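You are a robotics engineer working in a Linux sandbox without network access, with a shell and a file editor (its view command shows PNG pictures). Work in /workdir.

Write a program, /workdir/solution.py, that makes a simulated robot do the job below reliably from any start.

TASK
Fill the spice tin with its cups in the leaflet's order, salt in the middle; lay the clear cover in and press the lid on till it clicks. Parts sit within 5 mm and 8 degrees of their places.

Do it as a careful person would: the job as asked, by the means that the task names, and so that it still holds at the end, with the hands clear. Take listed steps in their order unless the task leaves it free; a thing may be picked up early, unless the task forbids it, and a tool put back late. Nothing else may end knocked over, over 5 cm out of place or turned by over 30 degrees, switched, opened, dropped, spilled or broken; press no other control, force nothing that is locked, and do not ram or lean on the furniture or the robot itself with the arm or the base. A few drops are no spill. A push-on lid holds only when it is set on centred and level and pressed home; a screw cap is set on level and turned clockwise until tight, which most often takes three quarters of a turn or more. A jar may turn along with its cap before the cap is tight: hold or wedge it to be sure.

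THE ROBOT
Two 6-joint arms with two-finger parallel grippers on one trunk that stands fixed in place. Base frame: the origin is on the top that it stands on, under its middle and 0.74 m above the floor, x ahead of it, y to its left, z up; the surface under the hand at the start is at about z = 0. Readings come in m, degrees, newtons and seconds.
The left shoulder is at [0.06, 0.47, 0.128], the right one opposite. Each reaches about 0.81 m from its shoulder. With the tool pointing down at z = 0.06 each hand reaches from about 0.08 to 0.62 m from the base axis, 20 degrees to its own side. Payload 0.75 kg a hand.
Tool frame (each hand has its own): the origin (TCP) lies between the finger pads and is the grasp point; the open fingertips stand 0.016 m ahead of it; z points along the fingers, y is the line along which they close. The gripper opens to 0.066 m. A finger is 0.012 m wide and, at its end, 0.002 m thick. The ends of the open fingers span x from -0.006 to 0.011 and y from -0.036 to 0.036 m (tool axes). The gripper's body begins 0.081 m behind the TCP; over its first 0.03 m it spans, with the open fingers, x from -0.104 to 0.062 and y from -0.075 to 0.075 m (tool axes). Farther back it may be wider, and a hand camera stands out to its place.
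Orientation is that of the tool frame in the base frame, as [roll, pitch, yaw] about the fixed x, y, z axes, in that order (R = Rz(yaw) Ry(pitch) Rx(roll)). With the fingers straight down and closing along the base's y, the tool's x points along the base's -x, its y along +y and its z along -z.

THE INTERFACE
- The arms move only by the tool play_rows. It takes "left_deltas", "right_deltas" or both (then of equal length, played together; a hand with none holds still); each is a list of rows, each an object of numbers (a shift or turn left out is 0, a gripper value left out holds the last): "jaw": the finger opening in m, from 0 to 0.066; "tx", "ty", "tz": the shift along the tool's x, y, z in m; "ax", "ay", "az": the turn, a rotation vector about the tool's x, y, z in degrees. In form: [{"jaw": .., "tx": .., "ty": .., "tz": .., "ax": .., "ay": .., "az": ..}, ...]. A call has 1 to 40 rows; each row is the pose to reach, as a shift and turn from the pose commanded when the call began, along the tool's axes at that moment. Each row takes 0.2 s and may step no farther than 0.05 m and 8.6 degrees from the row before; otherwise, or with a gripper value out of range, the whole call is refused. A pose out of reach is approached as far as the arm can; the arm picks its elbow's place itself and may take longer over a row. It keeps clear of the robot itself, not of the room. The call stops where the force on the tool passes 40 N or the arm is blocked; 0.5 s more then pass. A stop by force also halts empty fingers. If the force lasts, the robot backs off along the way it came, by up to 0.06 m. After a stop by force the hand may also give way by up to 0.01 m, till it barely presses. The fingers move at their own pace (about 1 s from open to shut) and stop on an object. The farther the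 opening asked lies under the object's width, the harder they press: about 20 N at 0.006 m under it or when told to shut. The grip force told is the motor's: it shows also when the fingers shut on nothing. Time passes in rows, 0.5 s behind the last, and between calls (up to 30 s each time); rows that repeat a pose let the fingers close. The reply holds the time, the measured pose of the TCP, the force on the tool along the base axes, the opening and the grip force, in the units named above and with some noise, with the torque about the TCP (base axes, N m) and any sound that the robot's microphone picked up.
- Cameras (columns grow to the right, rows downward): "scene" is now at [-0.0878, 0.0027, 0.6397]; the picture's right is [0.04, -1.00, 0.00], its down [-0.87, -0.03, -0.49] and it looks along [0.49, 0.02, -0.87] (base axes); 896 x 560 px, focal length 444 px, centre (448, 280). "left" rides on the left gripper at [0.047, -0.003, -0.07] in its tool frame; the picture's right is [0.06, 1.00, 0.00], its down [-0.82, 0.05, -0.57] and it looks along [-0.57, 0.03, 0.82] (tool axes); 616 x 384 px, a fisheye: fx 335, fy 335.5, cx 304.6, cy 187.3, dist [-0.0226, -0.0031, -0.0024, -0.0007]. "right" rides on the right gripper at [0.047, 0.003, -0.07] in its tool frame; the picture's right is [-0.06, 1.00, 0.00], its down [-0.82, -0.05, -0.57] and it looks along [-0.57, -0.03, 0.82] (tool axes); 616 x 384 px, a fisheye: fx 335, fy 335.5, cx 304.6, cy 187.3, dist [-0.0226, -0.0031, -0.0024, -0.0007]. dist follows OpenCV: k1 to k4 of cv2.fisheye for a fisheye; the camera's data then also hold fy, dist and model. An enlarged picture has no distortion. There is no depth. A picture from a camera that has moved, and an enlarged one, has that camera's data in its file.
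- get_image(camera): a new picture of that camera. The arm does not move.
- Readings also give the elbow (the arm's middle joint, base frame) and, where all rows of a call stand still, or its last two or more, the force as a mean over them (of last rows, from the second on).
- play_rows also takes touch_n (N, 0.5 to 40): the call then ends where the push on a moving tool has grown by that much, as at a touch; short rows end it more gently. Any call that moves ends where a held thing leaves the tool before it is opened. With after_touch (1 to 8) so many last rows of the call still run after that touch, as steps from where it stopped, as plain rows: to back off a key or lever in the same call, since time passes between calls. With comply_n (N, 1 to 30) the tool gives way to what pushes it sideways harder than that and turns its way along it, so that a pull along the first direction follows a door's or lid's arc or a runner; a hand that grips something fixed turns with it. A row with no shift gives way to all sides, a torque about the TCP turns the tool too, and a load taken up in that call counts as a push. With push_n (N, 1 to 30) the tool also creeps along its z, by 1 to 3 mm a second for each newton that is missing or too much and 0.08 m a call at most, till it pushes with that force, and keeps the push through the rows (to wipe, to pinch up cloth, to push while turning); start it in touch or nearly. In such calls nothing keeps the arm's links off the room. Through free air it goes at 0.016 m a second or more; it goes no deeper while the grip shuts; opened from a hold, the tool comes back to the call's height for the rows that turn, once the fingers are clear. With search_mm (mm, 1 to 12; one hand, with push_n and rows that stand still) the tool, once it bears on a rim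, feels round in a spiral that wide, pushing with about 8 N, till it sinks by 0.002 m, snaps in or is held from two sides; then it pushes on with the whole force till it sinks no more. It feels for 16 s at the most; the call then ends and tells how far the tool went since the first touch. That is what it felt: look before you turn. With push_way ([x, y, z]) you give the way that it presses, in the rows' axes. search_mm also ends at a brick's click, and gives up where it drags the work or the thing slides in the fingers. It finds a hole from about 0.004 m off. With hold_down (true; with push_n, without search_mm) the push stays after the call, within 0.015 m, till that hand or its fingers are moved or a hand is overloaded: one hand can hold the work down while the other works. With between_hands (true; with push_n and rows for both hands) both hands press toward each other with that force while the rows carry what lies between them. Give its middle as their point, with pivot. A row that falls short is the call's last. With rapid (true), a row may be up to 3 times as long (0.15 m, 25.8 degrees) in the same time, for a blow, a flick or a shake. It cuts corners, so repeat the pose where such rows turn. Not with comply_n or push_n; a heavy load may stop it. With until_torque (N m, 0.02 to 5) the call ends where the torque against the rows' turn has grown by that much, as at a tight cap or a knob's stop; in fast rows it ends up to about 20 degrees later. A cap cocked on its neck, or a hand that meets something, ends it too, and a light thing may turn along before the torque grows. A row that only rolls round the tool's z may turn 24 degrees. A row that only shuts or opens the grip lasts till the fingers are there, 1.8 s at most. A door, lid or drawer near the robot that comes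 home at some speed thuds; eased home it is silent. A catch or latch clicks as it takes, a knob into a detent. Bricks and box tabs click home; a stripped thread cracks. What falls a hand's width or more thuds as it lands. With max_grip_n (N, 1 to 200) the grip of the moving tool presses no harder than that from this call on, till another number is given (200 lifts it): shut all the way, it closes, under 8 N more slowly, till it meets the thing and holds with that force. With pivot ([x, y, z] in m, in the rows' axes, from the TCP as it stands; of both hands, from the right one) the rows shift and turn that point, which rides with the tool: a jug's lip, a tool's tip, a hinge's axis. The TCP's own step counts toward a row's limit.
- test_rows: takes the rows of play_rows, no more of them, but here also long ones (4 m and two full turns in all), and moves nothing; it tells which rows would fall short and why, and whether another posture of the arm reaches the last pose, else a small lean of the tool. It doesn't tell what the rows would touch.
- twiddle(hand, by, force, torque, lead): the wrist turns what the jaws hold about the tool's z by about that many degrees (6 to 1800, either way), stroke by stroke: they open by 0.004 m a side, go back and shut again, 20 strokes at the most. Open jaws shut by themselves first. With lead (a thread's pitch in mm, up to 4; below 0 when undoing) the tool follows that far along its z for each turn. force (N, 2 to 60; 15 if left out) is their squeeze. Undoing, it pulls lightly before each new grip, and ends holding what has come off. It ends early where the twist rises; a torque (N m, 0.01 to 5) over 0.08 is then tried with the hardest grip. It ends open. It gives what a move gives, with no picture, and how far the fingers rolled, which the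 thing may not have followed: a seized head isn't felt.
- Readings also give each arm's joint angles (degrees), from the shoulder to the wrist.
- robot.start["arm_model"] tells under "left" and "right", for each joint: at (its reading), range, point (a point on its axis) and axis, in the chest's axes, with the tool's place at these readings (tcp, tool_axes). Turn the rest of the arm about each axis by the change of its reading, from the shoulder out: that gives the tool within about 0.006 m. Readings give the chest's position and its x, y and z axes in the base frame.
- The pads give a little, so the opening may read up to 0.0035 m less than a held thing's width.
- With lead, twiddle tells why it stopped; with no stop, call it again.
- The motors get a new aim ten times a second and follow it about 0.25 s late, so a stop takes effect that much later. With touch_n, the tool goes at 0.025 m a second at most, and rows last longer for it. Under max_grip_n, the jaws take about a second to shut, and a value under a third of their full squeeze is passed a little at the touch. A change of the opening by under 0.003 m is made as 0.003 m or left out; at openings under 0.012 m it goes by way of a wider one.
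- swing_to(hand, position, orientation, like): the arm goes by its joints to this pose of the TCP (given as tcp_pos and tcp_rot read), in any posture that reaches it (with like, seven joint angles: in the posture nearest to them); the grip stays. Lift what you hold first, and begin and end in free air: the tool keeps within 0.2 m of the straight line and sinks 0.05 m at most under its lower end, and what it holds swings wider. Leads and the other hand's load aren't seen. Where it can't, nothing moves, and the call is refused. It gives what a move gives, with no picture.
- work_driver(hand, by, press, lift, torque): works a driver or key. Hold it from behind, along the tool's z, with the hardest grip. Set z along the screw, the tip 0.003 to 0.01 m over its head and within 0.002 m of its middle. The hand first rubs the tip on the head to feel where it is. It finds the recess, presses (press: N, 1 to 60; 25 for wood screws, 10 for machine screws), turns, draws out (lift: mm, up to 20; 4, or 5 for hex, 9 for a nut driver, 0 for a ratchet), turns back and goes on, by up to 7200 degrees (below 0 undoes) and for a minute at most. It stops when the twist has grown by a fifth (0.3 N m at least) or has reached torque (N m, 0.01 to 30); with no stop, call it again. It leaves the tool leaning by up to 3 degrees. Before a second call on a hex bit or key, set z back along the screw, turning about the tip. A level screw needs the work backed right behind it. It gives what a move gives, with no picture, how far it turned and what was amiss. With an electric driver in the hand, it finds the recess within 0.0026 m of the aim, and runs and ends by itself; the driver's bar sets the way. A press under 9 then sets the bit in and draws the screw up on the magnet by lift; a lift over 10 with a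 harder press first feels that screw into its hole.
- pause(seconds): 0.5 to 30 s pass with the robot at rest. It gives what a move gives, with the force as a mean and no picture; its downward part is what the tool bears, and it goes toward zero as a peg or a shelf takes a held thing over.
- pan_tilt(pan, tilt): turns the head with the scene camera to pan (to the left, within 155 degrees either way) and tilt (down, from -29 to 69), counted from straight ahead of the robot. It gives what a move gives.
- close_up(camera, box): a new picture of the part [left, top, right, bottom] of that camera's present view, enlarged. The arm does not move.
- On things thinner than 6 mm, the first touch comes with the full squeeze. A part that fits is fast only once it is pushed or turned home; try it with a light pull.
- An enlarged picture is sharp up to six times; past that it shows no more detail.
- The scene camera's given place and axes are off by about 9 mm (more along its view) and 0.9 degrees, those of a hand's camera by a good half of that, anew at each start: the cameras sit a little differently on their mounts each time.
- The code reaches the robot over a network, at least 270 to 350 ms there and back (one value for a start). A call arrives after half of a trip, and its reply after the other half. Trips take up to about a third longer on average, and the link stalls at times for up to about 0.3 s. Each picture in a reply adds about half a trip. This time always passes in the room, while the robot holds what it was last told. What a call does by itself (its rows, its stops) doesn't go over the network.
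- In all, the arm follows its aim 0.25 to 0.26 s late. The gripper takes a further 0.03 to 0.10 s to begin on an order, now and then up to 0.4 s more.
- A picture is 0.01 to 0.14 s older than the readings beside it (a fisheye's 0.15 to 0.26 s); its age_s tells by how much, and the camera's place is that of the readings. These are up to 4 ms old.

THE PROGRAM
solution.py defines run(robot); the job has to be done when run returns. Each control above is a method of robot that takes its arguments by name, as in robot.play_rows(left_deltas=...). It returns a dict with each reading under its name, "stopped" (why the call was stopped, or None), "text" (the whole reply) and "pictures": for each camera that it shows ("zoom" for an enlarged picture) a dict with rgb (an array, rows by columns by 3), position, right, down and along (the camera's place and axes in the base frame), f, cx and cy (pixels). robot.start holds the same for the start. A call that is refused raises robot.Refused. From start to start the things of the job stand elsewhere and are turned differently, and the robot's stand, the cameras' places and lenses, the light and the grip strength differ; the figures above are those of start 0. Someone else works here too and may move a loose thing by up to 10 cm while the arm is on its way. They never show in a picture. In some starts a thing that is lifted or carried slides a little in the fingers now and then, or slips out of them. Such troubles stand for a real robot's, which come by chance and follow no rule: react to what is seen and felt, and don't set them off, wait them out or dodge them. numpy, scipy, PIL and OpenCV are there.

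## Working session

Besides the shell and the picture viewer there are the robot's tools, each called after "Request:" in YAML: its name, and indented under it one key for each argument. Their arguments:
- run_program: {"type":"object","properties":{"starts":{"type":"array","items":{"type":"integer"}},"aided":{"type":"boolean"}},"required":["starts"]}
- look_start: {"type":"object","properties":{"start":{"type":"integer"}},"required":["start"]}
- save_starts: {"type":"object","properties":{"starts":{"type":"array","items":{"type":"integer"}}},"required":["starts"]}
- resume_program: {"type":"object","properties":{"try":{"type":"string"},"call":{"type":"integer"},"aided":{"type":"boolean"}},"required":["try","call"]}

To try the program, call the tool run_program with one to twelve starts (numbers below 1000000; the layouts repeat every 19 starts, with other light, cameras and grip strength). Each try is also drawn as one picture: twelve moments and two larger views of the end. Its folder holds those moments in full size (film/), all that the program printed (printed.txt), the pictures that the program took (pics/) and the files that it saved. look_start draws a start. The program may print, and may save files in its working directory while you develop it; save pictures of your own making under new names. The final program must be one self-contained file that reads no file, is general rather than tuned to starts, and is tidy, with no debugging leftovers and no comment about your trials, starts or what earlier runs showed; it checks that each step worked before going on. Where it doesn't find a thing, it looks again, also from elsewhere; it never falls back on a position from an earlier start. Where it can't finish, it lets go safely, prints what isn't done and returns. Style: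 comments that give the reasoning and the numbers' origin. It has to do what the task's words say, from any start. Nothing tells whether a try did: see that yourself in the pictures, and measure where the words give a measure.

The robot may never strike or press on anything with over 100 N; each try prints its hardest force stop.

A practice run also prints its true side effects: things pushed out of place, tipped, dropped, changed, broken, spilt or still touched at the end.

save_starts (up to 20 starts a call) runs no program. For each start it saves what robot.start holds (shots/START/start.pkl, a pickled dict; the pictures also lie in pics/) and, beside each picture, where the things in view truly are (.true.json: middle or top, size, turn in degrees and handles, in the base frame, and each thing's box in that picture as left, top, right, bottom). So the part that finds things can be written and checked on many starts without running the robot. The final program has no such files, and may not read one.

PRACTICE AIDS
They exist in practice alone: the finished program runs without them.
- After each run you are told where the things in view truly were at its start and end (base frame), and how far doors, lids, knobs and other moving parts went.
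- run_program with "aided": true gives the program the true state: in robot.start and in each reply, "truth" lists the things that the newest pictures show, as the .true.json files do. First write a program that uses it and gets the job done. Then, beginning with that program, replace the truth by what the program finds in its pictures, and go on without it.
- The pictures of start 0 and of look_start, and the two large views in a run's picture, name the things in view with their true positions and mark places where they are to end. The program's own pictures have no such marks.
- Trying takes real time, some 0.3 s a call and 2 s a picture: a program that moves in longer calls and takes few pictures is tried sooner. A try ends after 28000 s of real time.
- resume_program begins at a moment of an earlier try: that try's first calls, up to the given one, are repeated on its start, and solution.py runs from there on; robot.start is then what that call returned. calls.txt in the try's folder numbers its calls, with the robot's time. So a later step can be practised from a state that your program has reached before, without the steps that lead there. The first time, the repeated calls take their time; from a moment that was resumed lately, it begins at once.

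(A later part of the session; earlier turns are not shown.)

```bash
cd /workdir && cat src/p1*.py src/p2*.py
```

```text
"""Fill the spice tin with its cups, lay the clear cover in and press the lid on.

All parts are round and of known size, so one picture of a rim gives a part's
whole pose.  The scene camera finds the parts and checks each step.  A hand's
camera measures a part before it is gripped, how it sits in the fingers, and
the tin before the part goes in.

Lengths are in m, angles in degrees.  Poses are 4 x 4 matrices in the "world":
the base frame as the scene camera sees it, levelled on the tin's rim.
"""
import copy
from collections import Counter
from dataclasses import dataclass, replace
from itertools import islice, product

import cv2
import numpy as np
from scipy.ndimage import gaussian_filter1d, maximum_filter
from scipy.optimize import least_squares, linear_sum_assignment
from scipy.spatial.transform import Rotation


class Trouble(Exception):
    """A step did not work; after a new look it may be tried again."""


# ---------------------------------------------------------------- geometry

X, Y, Z = np.eye(3)


def norm(v):
    return np.linalg.norm(v, axis=-1)


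def unit(v):
    return v / norm(v)[..., None]


def turn(vector):
    return Rotation.from_rotvec(vector, degrees=True).as_matrix()


def turn_of(matrix):
    return Rotation.from_matrix(matrix[:3, :3]).as_rotvec(degrees=True)


def spin(angles, axis):
    """The turn about an axis by one angle, or by each of several."""
    return turn(np.multiply.outer(angles, axis))


def toward(angle):
    """The level unit vector at this angle from the x axis."""
    a = np.radians(angle)
    return np.stack([np.cos(a), np.sin(a), 0 * a], -1)


def heading_of(v):
    return np.degrees(np.arctan2(v[..., 1], v[..., 0]))


def between(u, v):
    return np.degrees(np.arctan2(norm(np.cross(u, v)), u @ v))


def align(u, v):
    """The least turn that takes the unit vector u to v."""
    return turn(unit(np.cross(u, v) + 1e-12 * Y) * between(u, v))


def pose(position=(0, 0, 0), axes=np.eye(3)):
    T = np.tile(np.eye(4), axes.shape[:-2] + (1, 1))
    T[..., :3, :3], T[..., :3, 3] = axes, position
    return T


def about(pivot, axes):
    """The motion that turns about a point."""
    return pose(pivot - axes @ pivot, axes)


def apply(T, points):
    """Points moved by a pose, or by each of a stack of poses."""
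    shift = T[:, None, :3, 3] if T.ndim == 3 else T[:3, 3]
    return points @ T[..., :3, :3].swapaxes(-1, -2) + shift


inverse = np.linalg.inv


def down(heading, lean=0):
    """Tool axes with the fingers down.  The hand camera looks along the
    heading; a positive lean points the fingers that way, the wrist behind."""
    return spin(heading, Z) @ spin(180 - lean, Y)


# ---------------------------------------------------------------- the parts

@dataclass(frozen=True)
class Shape:
    height: float
    radius: float
    grip_width: float
    least: float        # the least quality of a fit that shows it; the clear cover is faint
    rings: tuple        # circles seen from above: depth under the top, inner and outer radius
    wall: tuple = ()    # radius and depth of a cylinder that shows under the top


# Sizes of this tin set, measured in close-ups.  Cover and lid are held by their knobs.
TIN = Shape(0.062, 0.0915, 0, 0.45, ((0, 0.0889, 0.0915),))
CUP = Shape(0.038, 0.0285, 0.057, 0.32, ((0, 0.027, 0.0285),), (0.0278, 0.0365))
COVER = Shape(0.018, 0.0874, 0.016, 0.25, ((0, 0.008, 0.008), (0.015, 0.0874, 0.0874)), (0.008, 0.015))
LID = Shape(0.034, 0.092, 0.028, 0.33, ((0, 0.014, 0.014), (0.024, 0.0748, 0.0748), (0.024, 0.092, 0.092)))
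LID_SKIRT = 0.007       # how far the shut lid reaches into the tin
TIN_BORE = TIN.rings[0][1]
TIN_FLOOR = 0.004
RING = (TIN_BORE + CUP.radius) / 2      # halfway between the middle cup and the wall
BOARD_HALF = np.array([0.155, 0.34])
BOARD_TOP = 0.012
LEAFLET_HALF = 0.22     # it stands behind the board's middle
FALLEN = 40             # a cup that leans by more lies on its side, or on its head


@dataclass(frozen=True)
class Part:
    shape: Shape
    top: np.ndarray     # middle of its rim, or of its knob's top
    axis: np.ndarray

    @property
    def foot(self):
        return self.top - self.shape.height * self.axis

    @property
    def middle(self):
        return (self.top + self.foot) / 2

    @property
    def tilt(self):
        return between(self.axis, Z)

    @property
    def lying(self):
        return FALLEN < self.tilt < 180 - FALLEN

    @property
    def lowest(self):
        return min(self.top[2], self.foot[2]) - self.shape.radius * norm(self.axis[:2])

    def flipped(self):
        return Part(self.shape, self.foot, -self.axis)

    def moved(self, T):
        return Part(self.shape, apply(T, self.top), T[:3, :3] @ self.axis)

    def circle(self, radius, depth=0, count=48):
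        spokes = toward(np.arange(count) * 360 / count) @ align(Z, self.axis).T
        return self.top - depth * self.axis + radius * spokes

    def opaque(self):
        """Points round each convex piece that hides what is behind it.  Of the tin only
        the rim is given; the lid is a steel ring round a window."""
        depth, _, outer = self.shape.rings[-1]
        pieces = []
        if self.shape is not TIN:
            pieces += [np.vstack([self.circle(self.shape.grip_width / 2, d) for d in (0, self.shape.height)])]
        if self.shape in (TIN, LID):
            inner, lower = (TIN_BORE - 0.001, 0.002) if self.shape is TIN else (LID.rings[1][1], LID.height)
            band = np.stack([self.circle(radius, d) for radius in (inner, outer) for d in (depth, lower)], 1)
            pieces += [np.vstack([band[k - 1], band[k]]) for k in range(len(band))]
        return pieces

    def gap(self, points, within=False):
        """How far the points are from the part; negative inside it.  The tin counts as solid or,
        from `within`, as a hole in something solid: so nothing can straddle its thin wall."""
        up = (points - self.top) @ self.axis
        out = norm(points - self.top - up[..., None] * self.axis)
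        gaps = []
        for depth, inner, outer in self.shape.rings:
            side = inner - out if within else out - outer
            above = np.maximum(up + depth, -up - self.shape.height)
            gaps.append(np.where((side > 0) & (above > 0), np.hypot(side, above), np.maximum(side, above)))
        return np.min(gaps, 0)

    def ring(self, depth, inner, outer, count):
        points = self.circle((inner + outer) / 2, depth, count)
        spokes = unit(points - points.mean(0))
        return Outline(points, np.cross(self.axis, spokes), spokes * (outer - inner) / 2)

    def outline(self, count=96):
        return Outline.join([self.ring(*ring, count if ring[2] > 0.02 else count // 3) for ring in self.shape.rings])

    def outline_from(self, eye):
        """A rim looks the same for two tilts; the wall's foot and sides tell them apart."""
        if not self.shape.wall:
            return self.outline()
        radius, depth = self.shape.wall
        foot = self.ring(depth, radius, radius, 96 if radius > 0.02 else 48)
        facing = ((foot.points - foot.points.mean(0)) * (eye - foot.points)).sum(1) > 0
        sides = [Outline.edge(point, point + 0.85 * depth * self.axis, 12)
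                 for point in foot.points[facing != np.roll(facing, 1)]]
        over = (eye - self.top) @ self.axis
        if over > 0:
            return Outline.join([self.outline(), foot.only(facing), *sides])
        # A fallen cup shows neither end, or the flat inside the bevel of its foot.
        flat = radius - (self.shape.height - depth)
        end = foot.only(facing) if over > -depth else self.ring(self.shape.height, flat, flat, 96)
        return Outline.join([self.outline().only(facing), end, *sides])


@dataclass(frozen=True)
class Outline:
    """Points on lines that show in a picture.  A line is a band, such as a rim's
    top, that reaches by `half` to either side; for a plain edge that is zero."""
    points: np.ndarray
    along: np.ndarray
    half: np.ndarray

    @staticmethod
    def join(lines):
        return Outline(*(np.vstack([getattr(line, name) for line in lines])
                         for name in ("points", "along", "half")))

    @staticmethod
    def edge(a, b, count):
        points = np.linspace(a, b, count + 2)[1:-1]
        return Outline(points, np.tile(unit(points[1] - points[0]), (count, 1)), 0 * points)

    def only(self, keep):
        return Outline(self.points[keep], self.along[keep], self.half[keep])

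    def moved(self, T):
        return Outline(apply(T, self.points), self.along @ T[:3, :3].T, self.half @ T[:3, :3].T)


# ---------------------------------------------------------------- pictures

class View:
    """A picture and the pose of its camera."""

    def __init__(self, picture, place):
        self.place = place
        self.focal = np.array([picture["f"], picture.get("fy", picture["f"])])
        self.centre = np.array([picture["cx"], picture["cy"]]) - 0.5   # OpenCV counts from pixel middles
        self.fisheye = picture["dist"] if picture.get("model") == "fisheye" else None
        self.image = cv2.GaussianBlur(picture["rgb"].astype(np.float32), (0, 0), 0.7)

    @staticmethod
    def given_place(picture):
        axes = np.array([picture["right"], picture["down"], picture["along"]]).T
        return pose(picture["position"], Rotation.from_matrix(axes).as_matrix())

    @property
    def eye(self):
        return self.place[:3, 3]

    def project(self, points):
        p = (points - self.eye) @ self.place[:3, :3]
        if self.fisheye is None:
            return p[..., :2] / p[..., 2:] * self.focal + self.centre
        off = norm(p[..., :2]) + 1e-12
        angle = np.minimum(np.arctan2(off, p[..., 2]), 1.4)   # the polynomial folds back farther out
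        bent = angle * np.polyval([*self.fisheye[::-1], 1], angle ** 2)
        return p[..., :2] * (bent / off)[..., None] * self.focal + self.centre

    def sample(self, pixels):
        """Colours at a 2-D array of pixels; NaN outside the picture and where it is masked."""
        u = pixels.astype(np.float32)
        return cv2.remap(self.image, u[..., 0], u[..., 1], cv2.INTER_LINEAR,
                         borderMode=cv2.BORDER_CONSTANT, borderValue=(np.nan,) * 3)

    def colours(self, points):
        return self.sample(self.project(points)[None])[0]

    def mask(self, *bodies):
        """Blank out what the convex bodies round these sets of points hide, and 3 pixels more."""
        hidden = np.zeros(self.image.shape[:2], np.uint8)
        for points in bodies:
            cv2.fillConvexPoly(hidden, cv2.convexHull(np.rint(self.project(points)).astype(np.int32)), 1)
        self.image[cv2.dilate(hidden, np.ones((7, 7))) > 0] = np.nan


def grain(colours):
    """Camera noise grows with the root of the brightness; this is 1 at a middle grey."""
    return np.sqrt(colours.mean(-1, keepdims=True) + 20) / 10


def contrast(colour_steps):
    return np.nan_to_num(norm(colour_steps)) / np.sqrt(3)


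PIXEL_STEP = 0.5
FULL_SUPPORT = 1.6      # what a point gets from a sharp edge at each side of its band


def edges_across(view, pixels, normals, reach):
    """Edges that cross short lines through the pixels squarely: for each the
    line's index, the place along it, and a weight from 0 to 1."""
    places = np.arange(-reach, reach + 1e-6, PIXEL_STEP)
    lines = pixels[:, None] + places[None, :, None] * normals[:, None]
    sideways = 1.2 * normals[:, None, ::-1] * [1, -1]
    left, middle, right = (view.sample(lines + k * sideways) for k in (-1, 0, 1))
    mean = (left + middle + right) / 3
    slope = np.gradient(mean, PIXEL_STEP, axis=1) / grain(mean)
    across, along = contrast(slope), contrast((right - left) / 2.4 / grain(mean))
    before, here, after = across[:, :-2], across[:, 1:-1], across[:, 2:]
    # 1.2 grey levels a pixel is just over the noise.
    i, j = np.nonzero((here > before) & (here >= after) & (before > 0) & (after > 0)
                      & (here > 1.2) & (along[:, 1:-1] < 0.5 * here + 0.5))
    a, b, c = before[i, j], here[i, j], after[i, j]
    peak = places[j + 1] + PIXEL_STEP * 0.5 * (a - c) / (a - 2 * b + c)
    return i, peak, b / (b + 3)


def likely_steps(slopes, index, offset, weight, x, span):
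    """Steps in a fit's unknowns x that take many points on to edges, as (score, step,
    support).  A step moves the points by slopes @ step; edge k lies offset[k] pixels
    from point index[k].  Steps are drawn through random picks of edges, and refined."""
    count, free = slopes.shape
    rows = slopes[index]
    tolerance = max(0.6, span / 14)
    steps = np.zeros((1, free))
    if span > 3:
        bins = int(2 * span / PIXEL_STEP) + 3

        def bin_of(value):
            return np.clip(np.rint((value + span) / PIXEL_STEP).astype(int) + 1, 0, bins - 1)

        votes = np.zeros((count, bins))
        np.add.at(votes, (index, bin_of(offset)), weight)
        blur = tolerance / PIXEL_STEP
        votes = np.minimum(2.5 * blur * gaussian_filter1d(votes, blur, axis=1, mode="constant"), FULL_SUPPORT)
        chance = votes[index, bin_of(offset)] ** 2 * weight
        picks = np.random.default_rng(0).choice(len(index), (1000, free), p=chance / chance.sum())
        A = rows[picks].transpose(0, 2, 1) / tolerance
        drawn = np.linalg.solve(A @ A.transpose(0, 2, 1) + np.eye(free),
                                A @ offset[picks][..., None] / tolerance - x[:, None])[..., 0]
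        scores = votes[np.arange(count), bin_of(drawn @ slopes.T)].sum(1) - ((x + drawn) ** 2).sum(1) / 2
        steps = np.vstack([steps, drawn[np.argsort(-scores)[:24:2]]])
    for width in tolerance * np.array([2, 1.5, 1, 1, 1, 1]):
        agree = weight * np.exp(-((offset - steps @ rows.T) / width) ** 2 / 2)
        weighted = rows.T * agree[:, None] / width ** 2
        steps = np.linalg.solve(weighted @ rows + np.eye(free), (weighted @ offset - x)[..., None])[..., 0]
    supports = [np.minimum(np.bincount(index, row, count), FULL_SUPPORT) for row in agree]
    return [(support.sum() - ((x + step) ** 2).sum() / 2, step, support) for step, support in zip(steps, supports)]


def fit(view, outline, pivot, doubt, reach, axes=np.eye(3), rivals=4):
    """The rigid motion that takes the outline on to the picture's edges, and its
    quality: the points' mean support by edges, from 0 to 1.

    doubt: how far it may be off (one sigma), as three shifts along the axes and
    three turns about them.  reach: how far to look, in pixels.  Each round looks
    nearer.  A near miss, such as the spice's edge taken for the rim, scores well
    from afar; so several rivals, and the guess itself, stay in the running.
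    """
    basis = (np.kron(np.eye(2), axes) * doubt)[:, np.array(doubt) > 0]
    guess = np.zeros(basis.shape[1])

    def motion(x):
        step = basis @ x
        return pose(step[:3]) @ about(pivot, turn(step[3:]))

    def pixels(x, offset=0):
        return view.project(apply(motion(x), outline.points + offset))

    def normals_at(x):
        return unit(pixels(x, 1e-5 * outline.along) - pixels(x) + 1e-12)[:, ::-1] * [1, -1]

    def improve(x, span):
        middle, normals = pixels(x), normals_at(x)
        half = ((pixels(x, outline.half) - middle) * normals).sum(1)
        slopes = np.stack([((pixels(x + 1e-3 * e) - middle) * normals).sum(1) * 1e3 for e in np.eye(len(x))], 1)
        i, place, weight = edges_across(view, middle, normals, np.ceil(span + abs(half).max() + 2))
        # An edge may be either side of a band.  Steel mirrors its surroundings, so the band may be
        # light or dark; but its outer side, against the room, shows more surely than its inner.
        index, offset, weight = np.r_[i, i], np.r_[place - half[i], place + half[i]], np.r_[weight, 0.7 * weight]
        near = abs(offset) <= span
        if near.sum() < 10:
            return [(-np.inf, x, 0 * half, middle)]
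        return [(score, x + step, support, middle + normals * (slopes @ step)[:, None]) for score, step, support
                in likely_steps(slopes, index[near], offset[near], weight[near], x, span)]

    best = []
    for span in [reach / 2.5 ** k for k in range(4) if reach / 2.5 ** k > 3] + [3, 2]:
        starts = [entry[1] for entry in best] + ([guess] if span > 2 else [])
        best = []
        for entry in sorted((entry for x in starts for entry in improve(x, span)), key=lambda entry: -entry[0]):
            if len(best) < rivals and all(norm(entry[3] - other[3]).mean() > max(0.5, span / 20) for other in best):
                best.append(entry)
    _, x, support, _ = best[0]
    seen = ~np.isnan(view.sample(pixels(x)[None])[0, :, 0])
    # An outline counts for less if it is mostly out of sight, or if its edges run one way only, as wood grain does.
    mean = support[seen].sum() / max(seen.sum(), 0.25 * len(seen))
    shares = (normals_at(x)[seen] @ toward(np.arange(0, 180, 22.5))[:, :2].T) ** 2
    weakest = (support[seen] @ shares / (shares.sum(0) + 1e-9)).min()
    return motion(x), np.sqrt(mean * min(weakest, mean)) / FULL_SUPPORT


def past(tin, eye, points):
    """Which points the tin's wall does not hide."""
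    share = np.maximum((tin.top[2] - points[:, 2]) / (eye[2] - points[:, 2]), 0)
    rays = points + np.linspace(0, 1, 8)[:, None, None] * share[:, None] * (eye - points)
    radii = norm((rays - tin.top)[..., :2])
    return (radii.max(0) < TIN_BORE - 0.001) | (radii.min(0) > TIN.radius) | (share == 0)


def fit_part(view, part, shift, tilt, reach, tin=None):
    """The part where the picture shows it, and the fit's quality.  shift (one number or
    three) and tilt are the doubt; reach is in m at the part.  A tin may hide some of it."""
    outline = part.outline_from(view.eye)
    shown = past(tin, view.eye, outline.points) if tin else np.ones(len(outline.points), bool)
    if shown.mean() < 0.2:
        return part, 0
    axes = np.eye(3) if part.tilt < 45 else align(Z, part.axis)
    motion, quality = fit(view, outline.only(shown), part.top, [*np.broadcast_to(shift, 3), tilt, tilt, 0],
                          reach * view.focal[0] / norm(part.top - view.eye), axes)
    return part.moved(motion), quality * min(shown.mean() / 0.5, 1)


class TopView:
    """A picture laid out on a level plane, to search it for outlines."""
    CELL = 0.0015
    WAYS = 8

    def __init__(self, view, low, high, z):
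        self.eye, self.z, self.low = view.eye, z, np.array(low[:2])
        xs, ys = (np.arange(a, b, self.CELL) for a, b in zip(low[:2], high[:2]))
        self.grid = np.stack(np.broadcast_arrays(xs[:, None], ys[None], z), -1)
        image = view.sample(view.project(self.grid))
        dx, dy = np.gradient(image, axis=(0, 1)) / grain(image)
        # How sharp an edge runs each way, less the mean nearby: so wood grain
        # and chequered cloth, which have edges all over, count for little.
        self.edges = []
        for c, s, _ in toward(np.arange(self.WAYS) * 180 / self.WAYS):
            sharp = np.maximum(contrast(c * dy - s * dx) - 1.5 * contrast(c * dx + s * dy) - 0.5, 0)
            edge = cv2.dilate((sharp / (sharp + 3)).astype(np.float32), np.ones((2, 2)), anchor=(0, 0))
            edge = cv2.blur(edge, (2, 2))
            self.edges.append(edge - cv2.blur(edge, (17, 17)))

    def match(self, outline):
        """For each cell, how well the outline matches with its origin there.  Its
        lengthwise and crosswise lines must both match; a long edge alone is no match."""
        totals, counts = np.zeros((2, *self.grid.shape[:2])), np.zeros(2)
        eye = (self.eye[:2] - self.low) / self.CELL
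        sight = self.grid.mean((0, 1)) - self.eye
        for point, along in zip(outline.points, outline.along):
            way = int(np.rint(heading_of(along - along[2] / sight[2] * sight) / 180 * self.WAYS)) % self.WAYS
            scale = (self.eye[2] - self.z) / (self.eye[2] - self.z - point[2])   # parallax
            row, column = eye + (point[:2] / self.CELL - eye) * scale
            crosswise = int(1 <= 4 * way / self.WAYS < 3)
            counts[crosswise] += 1
            totals[crosswise] += cv2.warpAffine(self.edges[way], np.array([[scale, 0, column], [0, scale, row]]),
                                                self.grid.shape[1::-1],
                                                flags=cv2.INTER_NEAREST | cv2.WARP_INVERSE_MAP)
        means = totals / np.maximum(counts, 1)[:, None, None]
        return 0.75 * means.min(0) + 0.25 * means.max(0)

    def peaks(self, outlines, count):
        """The best matches of any of the outlines, as (score, place, which outline)."""
        scores = np.array([self.match(outline) for outline in outlines])
        best = scores.max(0)
        cells = np.argwhere((best == maximum_filter(best, 15)) & (best > 0))
        cells = sorted(map(tuple, cells), key=lambda cell: -best[cell])[:count]
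        return [(best[cell], self.grid[cell], scores[:, cell[0], cell[1]].argmax()) for cell in cells]


def search(view, shape, low, high, count, heights, axes=(Z,), doubt=(0.006, 4)):
    """Parts of this shape between two corners, with their top near one of the heights and
    their axis near one of the axes: the best `count` as (quality, part), the best first."""
    top_view = TopView(view, np.array(low[:2]) - shape.radius, np.array(high[:2]) + shape.radius, heights[0])
    guesses = [Part(shape, (z - heights[0]) * Z, axis) for z, axis in product(heights, axes)]
    found = []
    for _, place, which in top_view.peaks([guess.outline(36) for guess in guesses], count):
        part, quality = fit_part(view, guesses[which].moved(pose(place)), *doubt, doubt[0])
        found.append((quality, part))
    return sorted(found, key=lambda entry: -entry[0])


def leaning(tilts, ways):
    return [spin(tilt, toward(way)) @ Z for tilt in tilts for way in np.arange(ways) * 360 / ways]


def search_fallen(view, shape, point, reach):
    """Rough matches for a part that lies any way up within reach of a point, the best first."""
    centre = np.r_[point[:2], 0.05]
    top_view = TopView(view, centre - reach - shape.radius, centre + reach + shape.radius, centre[2])
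    axes = leaning([10, 20, 30], 12)
    if shape is CUP:    # most lie flat, and then look the same both ways round
        axes = leaning([22], 8) + leaning([45, 68], 16) + leaning([90], 48)[:24] + [-Z]
    found = []
    for rise, axis in product((-0.02, 0.005, 0.03), [Z] + axes):
        guess = Part(shape, rise * Z + shape.height / 2 * axis, axis)
        outline = guess.outline_from(view.eye - centre).only(slice(None, None, 3))
        found += [(score, guess.moved(pose(place))) for score, place, _ in top_view.peaks([outline], 3)]
    return [part for _, part in sorted(found, key=lambda entry: -entry[0])]
```

```bash
cd /workdir && cat src/p3*.py
```

```text
# ---------------------------------------------------------------- the arms

WIDE_OPEN = 0.066
FINGER_END = 0.016      # along the tool's z
# The middle of the 10 mm of finger pad that hold a part, in tool axes.
PAD = np.array([0.0035, 0, 0.011])


def finger(opening, side, heights):
    """Corners of one finger's cross-sections at these heights over its end, in tool
    axes.  It is a wedge, 11 x 2 mm at its end; the slopes are from its silhouette."""
    inner = opening / 2 + 0.001
    return np.array([[x, side * y, FINGER_END - h] for h in heights
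                     for x in (-0.002 - 0.3 * h, 0.0087 + 0.225 * h)
                     for y in (inner, inner + 0.002 + 0.33 * h)])


def finger_points(opening):
    heights = np.r_[0:0.016:0.002, 0.016:0.066:0.005]
    return np.vstack([finger(opening, side, heights) for side in (1, -1)])


# Points on the gripper's rail, its camera, the bracket opposite and the wrist, in tool axes.
BODY = np.array([*product((-0.025, 0.025), np.linspace(-0.075, 0.075, 7), (-0.081, -0.11, -0.14)),
                 *product([0.062], (-0.022, 0.022), np.linspace(-0.062, -0.17, 5)),
                 *product([-0.105], (-0.022, 0.022), np.linspace(-0.09, -0.195, 5)),
                 *product((-0.03, 0.03), (-0.03, 0.03), (-0.17, -0.2, -0.23))])
CLEAR = BOARD_TOP + TIN.height + 0.016      # all sweeps of the hand keep over this height


def width_of(held):
    """How wide a part is between the fingers, given in tool axes."""
    return held.shape.height if abs(held.axis[1]) > 0.7 else held.shape.grip_width


def fingertip_outline(opening):
    """The three edges of each fingertip that the hand's camera sees against the room."""
    edges = []
    for side in (1, -1):
        y = side * (opening / 2 + 0.001)
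        back, front = np.array([-0.002, y, FINGER_END]), np.array([0.0087, y, FINGER_END])
        rib = front + side * 0.0015 * Y
        edges += [Outline.edge(back, front, 12),
                  Outline.edge(back, back + 0.014 * np.array([-0.17, 0, -1]), 12),
                  Outline.edge(rib, rib + 0.014 * np.array([0.225, side * 0.33, -1]), 12)]
    return Outline.join(edges)


class Linkage:
    """Kinematics of one arm: waist, shoulder, elbow and a three-axis wrist.
    The angles are the waist's heading, the upper arm's rise, the elbow's bend,
    and the wrist's roll, pitch and roll."""

    def __init__(self, model, chest):
        shoulder, elbow, wrist = np.array(model["point"])[[1, 3, 5]]
        self.shoulder = shoulder + chest
        self.upper, self.fore, self.hand = norm(np.diff([shoulder, elbow, wrist, model["tcp"]], axis=0))

    @staticmethod
    def _links(waist, rise, bend):
        upper = spin(waist, Z) @ spin(-rise, Y)
        return upper, upper @ spin(bend, Y)

    def pose_at(self, angles):
        upper, fore = self._links(*angles[:3])
        hand = fore @ Rotation.from_euler("XYX", angles[3:], degrees=True).as_matrix()
        return pose(self.shoulder + (self.upper * upper + self.fore * fore + self.hand * hand) @ X,
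                    hand @ spin(90, Y))

    def wrist(self, T):
        """The wrist's centre, counted from the shoulder."""
        return T[..., :3, 3] - self.hand * T[..., :3, 2] - self.shoulder

    def angles_at(self, T):
        w = self.wrist(T)
        cosine = (norm(w) ** 2 - self.upper ** 2 - self.fore ** 2) / (2 * self.upper * self.fore)
        bend = np.arccos(np.clip(cosine, -1, 1))
        rise = (np.arctan2(w[..., 2], norm(w[..., :2]))
                + np.arctan2(self.fore * np.sin(bend), self.upper + self.fore * np.cos(bend)))
        arm = [heading_of(w), np.degrees(rise), np.degrees(bend)]
        hand = self._links(*arm)[1].swapaxes(-1, -2) @ T[..., :3, :3] @ spin(-90, Y)
        return np.concatenate([np.stack(arm, -1), Rotation.from_matrix(hand).as_euler("XYX", degrees=True)], -1)

    def to_polar(self, T):
        """The wrist's heading and radius, the tool's height, and its yaw from that
        heading, its lean and its side tilt.  Straight lines in these keep a cup
        level and the wrist in reach, and never roll it through its stop."""
        w = self.wrist(T)
        axes = spin(-heading_of(w), Z) @ T[:3, :3] @ spin(180, Y)
        yaw, lean, tilt = Rotation.from_matrix(axes).as_euler("ZYX", degrees=True)
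        yaw -= 360 * np.rint((yaw + self.angles_at(T)[5]) / 360)    # round the way that the wrist rolls
        return np.r_[heading_of(w), norm(w[:2]), T[2, 3], yaw, lean, tilt]

    def from_polar(self, c):
        axes = spin(c[0], Z) @ Rotation.from_euler("ZYX", c[3:], degrees=True).as_matrix() @ spin(180, Y)
        hand = self.hand * axes[:, 2]
        height = c[2] - hand[2] - self.shoulder[2]
        radius = min(c[1], np.sqrt((self.upper + self.fore - 0.003) ** 2 - height ** 2))
        return pose(self.shoulder + radius * toward(c[0]) + height * Z + hand, axes)


class Arm:
    """One arm with its camera, steered by true poses in the world."""
    # A joint is taken to reverse only for more than its stick-slip jumps.
    DEADBAND = np.array([0.06, 0.3, 0.15, 0.1, 0.1, 0.2])
    # Feedback is bounded, so that a blocked hand presses with a few newtons only.
    TRIM_LIMIT = np.array([0.6, 1.2, 1.2, 1, 1, 1])

    def __init__(self, robot, side):
        self.robot, self.side = robot, side
        self.link = Linkage(robot.start["arm_model"][side], robot.start["chest position"])
        self.inward = -np.sign(self.link.shoulder[1])
        self.offsets, self.shift = np.zeros(6), np.zeros(3)     # true less read; see calibrate
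        self.calibrated = self.clicked = False
        self.way, self.trim = np.zeros(6), np.zeros(6)
        self.held = None                                        # the part in the fingers, in tool axes
        self.shunned = []                                       # poses at which something went wrong
        self.given_mount = inverse(self._take(robot.start)) @ View.given_place(robot.start["pictures"][side])
        self.mount = self.given_mount
        self.aim = self._likely_aim()

    def _take(self, reply):
        axes = Rotation.from_euler("xyz", reply[self.side + "_tcp_rot"], degrees=True).as_matrix()
        reading = pose(reply[self.side + "_tcp_pos"], axes)
        self.angles = self.link.angles_at(reading)
        self.opening = reply[self.side + "_opening"]
        self.push = reply[self.side + "_ft_force"][2]       # friction shows in it with up to 5 N
        return reading

    def _likely_aim(self):
        return self.link.pose_at(self.angles + self._lag(self.angles))

    def pose_at(self, angles):
        return pose(self.shift) @ self.link.pose_at(angles + self.offsets)

    def angles_at(self, T):
        return self.link.angles_at(pose(-self.shift) @ T) - self.offsets

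    @property
    def pose(self):
        return self.pose_at(self.angles)

    def strain(self, poses):
        """For each pose, how near it is to the arm's limits: 0 for easy, inf for out of reach."""
        waist, rise, bend, _, pitch, roll = self.angles_at(poses).T
        roll = abs(roll) + 6 / np.maximum(toward(pitch)[:, 1], 0.2)     # a straight wrist rolls far for a slight turn
        hand = apply(poses, np.vstack([BODY, PAD])) - self.shift - self.link.shoulder
        from_base = np.where(hand[..., 2] < 0.07, norm(hand[..., :2]), 1).min(1)
        # Value, where it begins to count, and limit.  The limits lie a little inside the joints'
        # ranges; the waist swings inward by 76 degrees, and the arm's own base is 0.11 m in radius.
        limits = [(-bend, -50, -18), (waist * self.inward, 66, 74.5), (-waist * self.inward, 20, 60),
                  (-rise, -20, -12), (bend, 130, 155), (pitch, 110, 122), (-pitch, -30, -15),
                  (roll, 66, 171), (-from_base, -0.16, -0.115)]
        shares = np.array([np.maximum(value - easy, 0) / (limit - easy) for value, easy, limit in limits])
        costs = np.where(shares.max(0) > 1, np.inf, (shares ** 2).sum(0))
        for T in self.shunned:
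            alike = (poses[:, :3, :3] * T[:3, :3]).sum((1, 2)) > 1 + 2 * np.cos(np.radians(25))
            costs += 2 * (alike & (norm(poses[:, :3, 3] - T[:3, 3]) < 0.1))
        return costs

    # ---- moving

    def _lag(self, angles):
        """How far the soft joints stay behind their aims: by the arm's weight, and
        by friction against the way they last turned.  Both grow with the radius."""
        radius = self.link.upper * toward(angles[1])[0] + self.link.fore * toward(angles[1] - angles[2])[0]
        sag = np.array([0, 2.7 * radius - 0.15, -0.5, 0, 0, 0])
        friction = np.array([0.18, 1.55 * radius, 0.42, 0.15, 0.25, 0.12])
        return sag + self.way * friction

    def play(self, aims, jaw=None, **options):
        """Command these poses in turn, in rows within the interface's limits."""
        steps = [self.aim]
        for aim in aims:
            start = steps[-1]
            change = inverse(start) @ aim
            shift, angle = change[:3, 3], turn_of(change)
            count = int(max(norm(shift) / 0.045, norm(angle) / 8.2)) + 1
            steps += [start @ pose(shift * k / count, turn(angle * k / count)) for k in range(1, count + 1)]
        for first in range(1, len(steps), 40):
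            chunk = steps[first:first + 40]
            rows = []
            for aim in chunk:
                change = inverse(self.aim) @ aim
                rows.append(dict(zip(("tx", "ty", "tz", "ax", "ay", "az"),
                                     map(float, np.r_[change[:3, 3], turn_of(change)]))))
                if jaw is not None:
                    rows[-1]["jaw"] = float(jaw)
            reply = self.robot.play_rows(**{self.side + "_deltas": rows}, **options)
            self._take(reply)
            self.clicked |= any(word in reply["text"].partition("heard:")[2] for word in ("snap", "click"))
            self.aim = chunk[-1]
            if reply["stopped"] or "out of reach" in reply["text"]:     # the later rows were not played
                self.aim = self._likely_aim()
                break
        return reply

    def follow(self, poses):
        """Pass through true poses, aiming ahead of each joint by its lag."""
        aims, turned_at = [], self.angles
        last_way = self.way
        # A joint without weight on it keeps its place best with its aim in the middle of its play.
        self.way = self.way * [0, 1, 1, 0, 0, 0]
        for T in poses:
            angles = self.angles_at(T)
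            turned = abs(angles - turned_at) > self.DEADBAND
            self.way = np.where(turned, np.sign(angles - turned_at), self.way)
            turned_at = np.where(turned, angles, turned_at)
            aims.append(self.link.pose_at(angles + self._lag(angles) + self.trim * (self.way == last_way)))
        self.trim = self.trim * (self.way == last_way)
        reply = self.play(aims)
        if reply["stopped"]:
            raise Trouble(f"the {self.side} arm was {reply['stopped']}")

    def step(self, T, pace=0.008):
        """A short straight move, by `pace` a row; what it misses by trims the next."""
        start = self.pose
        change = inverse(start) @ T
        count = int(max(norm(change[:3, 3]) / pace, norm(turn_of(change)) / 5)) + 1
        self.follow([start @ pose(change[:3, 3] * s, turn(turn_of(change) * s))
                     for s in np.arange(1, count + 1) / count])
        self.trim = np.clip(self.trim + 0.6 * (self.angles_at(T) - self.angles), -self.TRIM_LIMIT, self.TRIM_LIMIT)

    def ease(self, T, back=Z, aside=0.0012, stride=0.03):
        """Come down to a pose along the line from `back`, in steps that shrink, since the
        joints' friction lets each miss by some 3 mm in height.  Ends within `aside` of
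        the line if it can.  Returns the height left, which is large if the way was blocked."""
        point = PAD if self.held is None else self.held.foot

        def miss():
            off = apply(self.pose, point) - apply(T, point)
            return off[2] / back[2], norm(off - off[2] / back[2] * back)

        stalls = there = 0
        for _ in range(20):
            height, off_line = miss()
            there += height < 0.002
            if abs(height) < 0.002 and off_line < aside or there > 4:
                break
            left = max(min(0.3 * height, height - 0.005), height - stride, 0)
            self.step(pose(left * back) @ T)
            stalls = stalls + 1 if height > 0.002 and height - miss()[0] < 0.001 else 0
            if stalls > 2 or self.push > 10 and miss()[0] > left + 0.002:
                self.trim = np.zeros(6)     # blocked: stop pressing
                self.follow([self.pose])
                break
        return miss()[0]

    def press(self, force):
        """Press down till something clicks, or with this force.  The arm is a spring
        of about 1 N/mm, so its command is lowered bit by bit, and then taken back."""
        touching = self.aim
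        for depth in np.arange(0.004, 0.08, 0.004):
            if self.clicked or self.push > force or self.play([pose(-depth * Z) @ touching])["stopped"]:
                break
        self.play([touching])

    def sweep(self, start, end, upright=0):
        """Poses along a sweep round the shoulder that starts and ends gently, and does its rising
        early and its sinking late.  With `upright`, the hand straightens up on the way."""
        a, b = (self.link.to_polar(pose(-self.shift) @ T) for T in (start, end))
        length = np.hypot(np.radians(b[0] - a[0]) * max(a[1], b[1]), norm((b - a)[1:3]))
        count = int(max(length / 0.022, abs(b[0] + b[3] - a[0] - a[3]) / 5, norm((b - a)[4:]) / 4)) + 3
        poses = []
        for s in (1 - np.cos(np.pi * np.arange(1, count + 1) / count)) / 2:
            c = a + s * (b - a)
            c[2] = a[2] + (b[2] - a[2]) * (s ** 3 if b[2] < a[2] else 1 - (1 - s) ** 3)
            c[4:] *= 1 - upright * np.sin(np.pi * s)
            poses.append(pose(self.shift) @ self.link.from_polar(c))
        return poses

    def route(self, start, end):
        """Straight up till the whole hand is over the tin, across, and straight down."""
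        hand = np.vstack([BODY, finger_points(self.opening)])
        up, down_to = ([pose(rise * Z) @ T for rise in np.linspace(0, lift, int(np.ceil(lift / 0.012)) + 1)]
                       for T in (start, end) for lift in [max(CLEAR - apply(T, hand)[:, 2].min(), 0)])
        across = self.sweep(up[-1], down_to[-1])
        pitches = self.angles_at(np.array(across))[:, 4]
        if pitches.max() > 122 or pitches.min() < 12:       # the wrist cannot keep that lean all the way
            across = self.sweep(up[-1], down_to[-1], 1)
        return up[1:] + across + down_to[-2::-1]

    def travel(self, T):
        self.trim = np.zeros(6)
        self.follow(self.route(self.pose, T))
        miss = norm((self.pose - T)[:3, 3])
        if miss > 0.03:
            raise Trouble(f"the {self.side} arm stayed {miss * 1000:.0f} mm short of its goal")

    def rest_pose(self):
        """Straight ahead of its shoulder, the arm hides nothing from the scene camera."""
        return pose(self.link.shoulder * [1, 1, 0] + [0.25, 0, 0.21], down(0))

    def swing_to_rest(self):
        """A swing takes an absolute pose, so after it the command is known exactly."""
        rest = self.rest_pose()
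        try:
            self._take(self.robot.swing_to(
                hand=self.side, position=rest[:3, 3].tolist(), like=[0, -20, 0, 115, 0, 85, 0],
                orientation=Rotation.from_matrix(rest[:3, :3]).as_euler("xyz", degrees=True).tolist()))
            self.aim = rest
        except self.robot.Refused:
            self.travel(rest)

    def set_jaw(self, opening):
        self.play([self.aim], jaw=opening)

    def holds(self):
        """Whether the fingers still stand as wide as the part; the pads give by up to 3.5 mm."""
        if self.held is not None and self.opening < width_of(self.held) - 0.006:
            self.held = None
        return self.held is not None

    # ---- seeing

    def snap(self):
        picture = self.robot.get_image(camera=self.side)["pictures"][self.side]
        self.angles = self.link.angles_at(View.given_place(picture) @ inverse(self.given_mount))
        return picture

    def viewpoints(self, point, distance, wishes):
        """Easy poses that show a point from this far, each as near as it can be to a wished heading and lean."""
        ahead = heading_of(point - self.link.shoulder)
        headings, leans = np.array(list(product(ahead + np.arange(-120, 121, 10), range(-30, 21, 5)))).T
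        axes = down(headings, leans)
        sight = self.mount[:3, 3] + distance * (spin(8, Y) @ self.mount[:3, 2])     # a little over the fingertips
        poses = pose(point - axes @ sight, axes)
        good = (self.strain(poses) < 1.5) & (poses[:, 2, 3] > BOARD_TOP + TIN.height + 0.06)
        misses = [np.hypot(((headings - heading + 180) % 360 - 180) / 2, leans - lean) for heading, lean in wishes]
        return [poses[good][k] for k in dict.fromkeys(miss[good].argmin() for miss in misses if good.any())]

    def finger_pieces(self, T):
        """The fingers in short pieces, since the fisheye bends their edges."""
        return [apply(T, finger(self.opening, side, (height, height + 0.012)))
                for side in (1, -1) for height in np.arange(0, 0.07, 0.012)]

    def view(self, picture, angles, masked=True):
        """A picture taken at these joint readings, with the fingers masked out."""
        T = self.pose_at(angles)
        view = View(picture, T @ self.mount)
        if masked:
            view.mask(*self.finger_pieces(T))
        return view

    def look(self, masked=True):
        return self.view(self.snap(), self.angles, masked)


# ---------------------------------------------------------------- calibration

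def find_mount(arm, pictures):
    """Where the camera sits on the hand, from the fingertips.  They are black and
    keep their place, so the brightest of several pictures shows them cleanly."""
    view = View({**pictures[0], "rgb": np.max([picture["rgb"] for picture in pictures], 0)}, arm.given_mount)
    motion, quality = fit(view, fingertip_outline(arm.opening), view.eye,
                          [0.005, 0.005, 0.008, 0.5, 0.5, 0.5], 50, view.place[:3, :3], rivals=10)
    if quality < 0.4:
        raise Trouble(f"the {arm.side} fingertips were not made out")
    return inverse(motion) @ arm.given_mount


def solve_offsets(arm, tin, sightings):
    """Joint offsets, the shoulder's shift and the camera's turn that best explain
    the sightings: (joint readings, the tin in the camera's axes).  Returns the
    median miss.  The doubts follow the errors that the robot's description gives."""
    doubt = np.r_[1, 0.7, 0.7, 3, 2, 2.5, 0.015, 0.015, 0.008, 0.5, 0.5, 0.5]
    mount = arm.mount

    def misses(x):
        values = x * doubt
        arm.offsets, arm.shift = values[:6], values[6:9]
        arm.mount = about(PAD, turn(values[9:])) @ mount
        seen = [part.moved(arm.pose_at(angles) @ arm.mount) for angles, part in sightings]
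        return np.array([np.r_[part.top - tin.top, np.cross(part.axis, tin.axis)[:2]] for part in seen])

    noise = np.array([0.0007] * 3 + [np.radians(0.5)] * 2)

    def residuals(x):
        scaled = (misses(x) / noise).ravel()
        return np.r_[scaled / (1 + scaled ** 2 / 9) ** 0.25, x]     # a stray sighting counts for less

    return np.median(norm(misses(least_squares(residuals, np.zeros(len(doubt))).x)[:, :3]))


def calibrate(arm, tin):
    """The readings are some millimetres and degrees off the truth.  Look at the tin
    from several sides, and solve for the errors."""
    arm.offsets, arm.shift, arm.mount = np.zeros(6), np.zeros(3), arm.given_mount
    shots, sightings = [], []
    ahead = heading_of(tin.top - arm.link.shoulder)
    wishes = np.array([(0, 5), (65, -12), (110, -20), (-20, -20), (-65, -10), (-110, -20)]) + [ahead, 0]
    for T in arm.viewpoints(tin.top, 0.25, wishes):
        arm.travel(T)
        shots.append((arm.snap(), arm.angles))
    if not shots:
        raise Trouble(f"the {arm.side} hand cannot get round the tin to look at it")
    arm.mount = find_mount(arm, [picture for picture, _ in shots])
    heights = tin.top[2] + np.array([0, -0.008, 0.008, -0.016, 0.016])
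    for picture, angles in shots:
        view = arm.view(picture, angles)
        for quality, seen in search(view, TIN, tin.top - 0.06, tin.top + 0.06, 2, heights, doubt=(0.012, 4))[:1]:
            if quality > 0.45:
                sightings.append((angles, seen.moved(inverse(view.place))))
    if len(sightings) < 4:
        raise Trouble(f"the {arm.side} hand saw the tin only {len(sightings)} times")
    miss = solve_offsets(arm, tin, sightings)
    if miss > 0.002:
        raise Trouble(f"the {arm.side} hand's views of the tin disagree by {miss * 1000:.1f} mm")
    arm.calibrated = True
```

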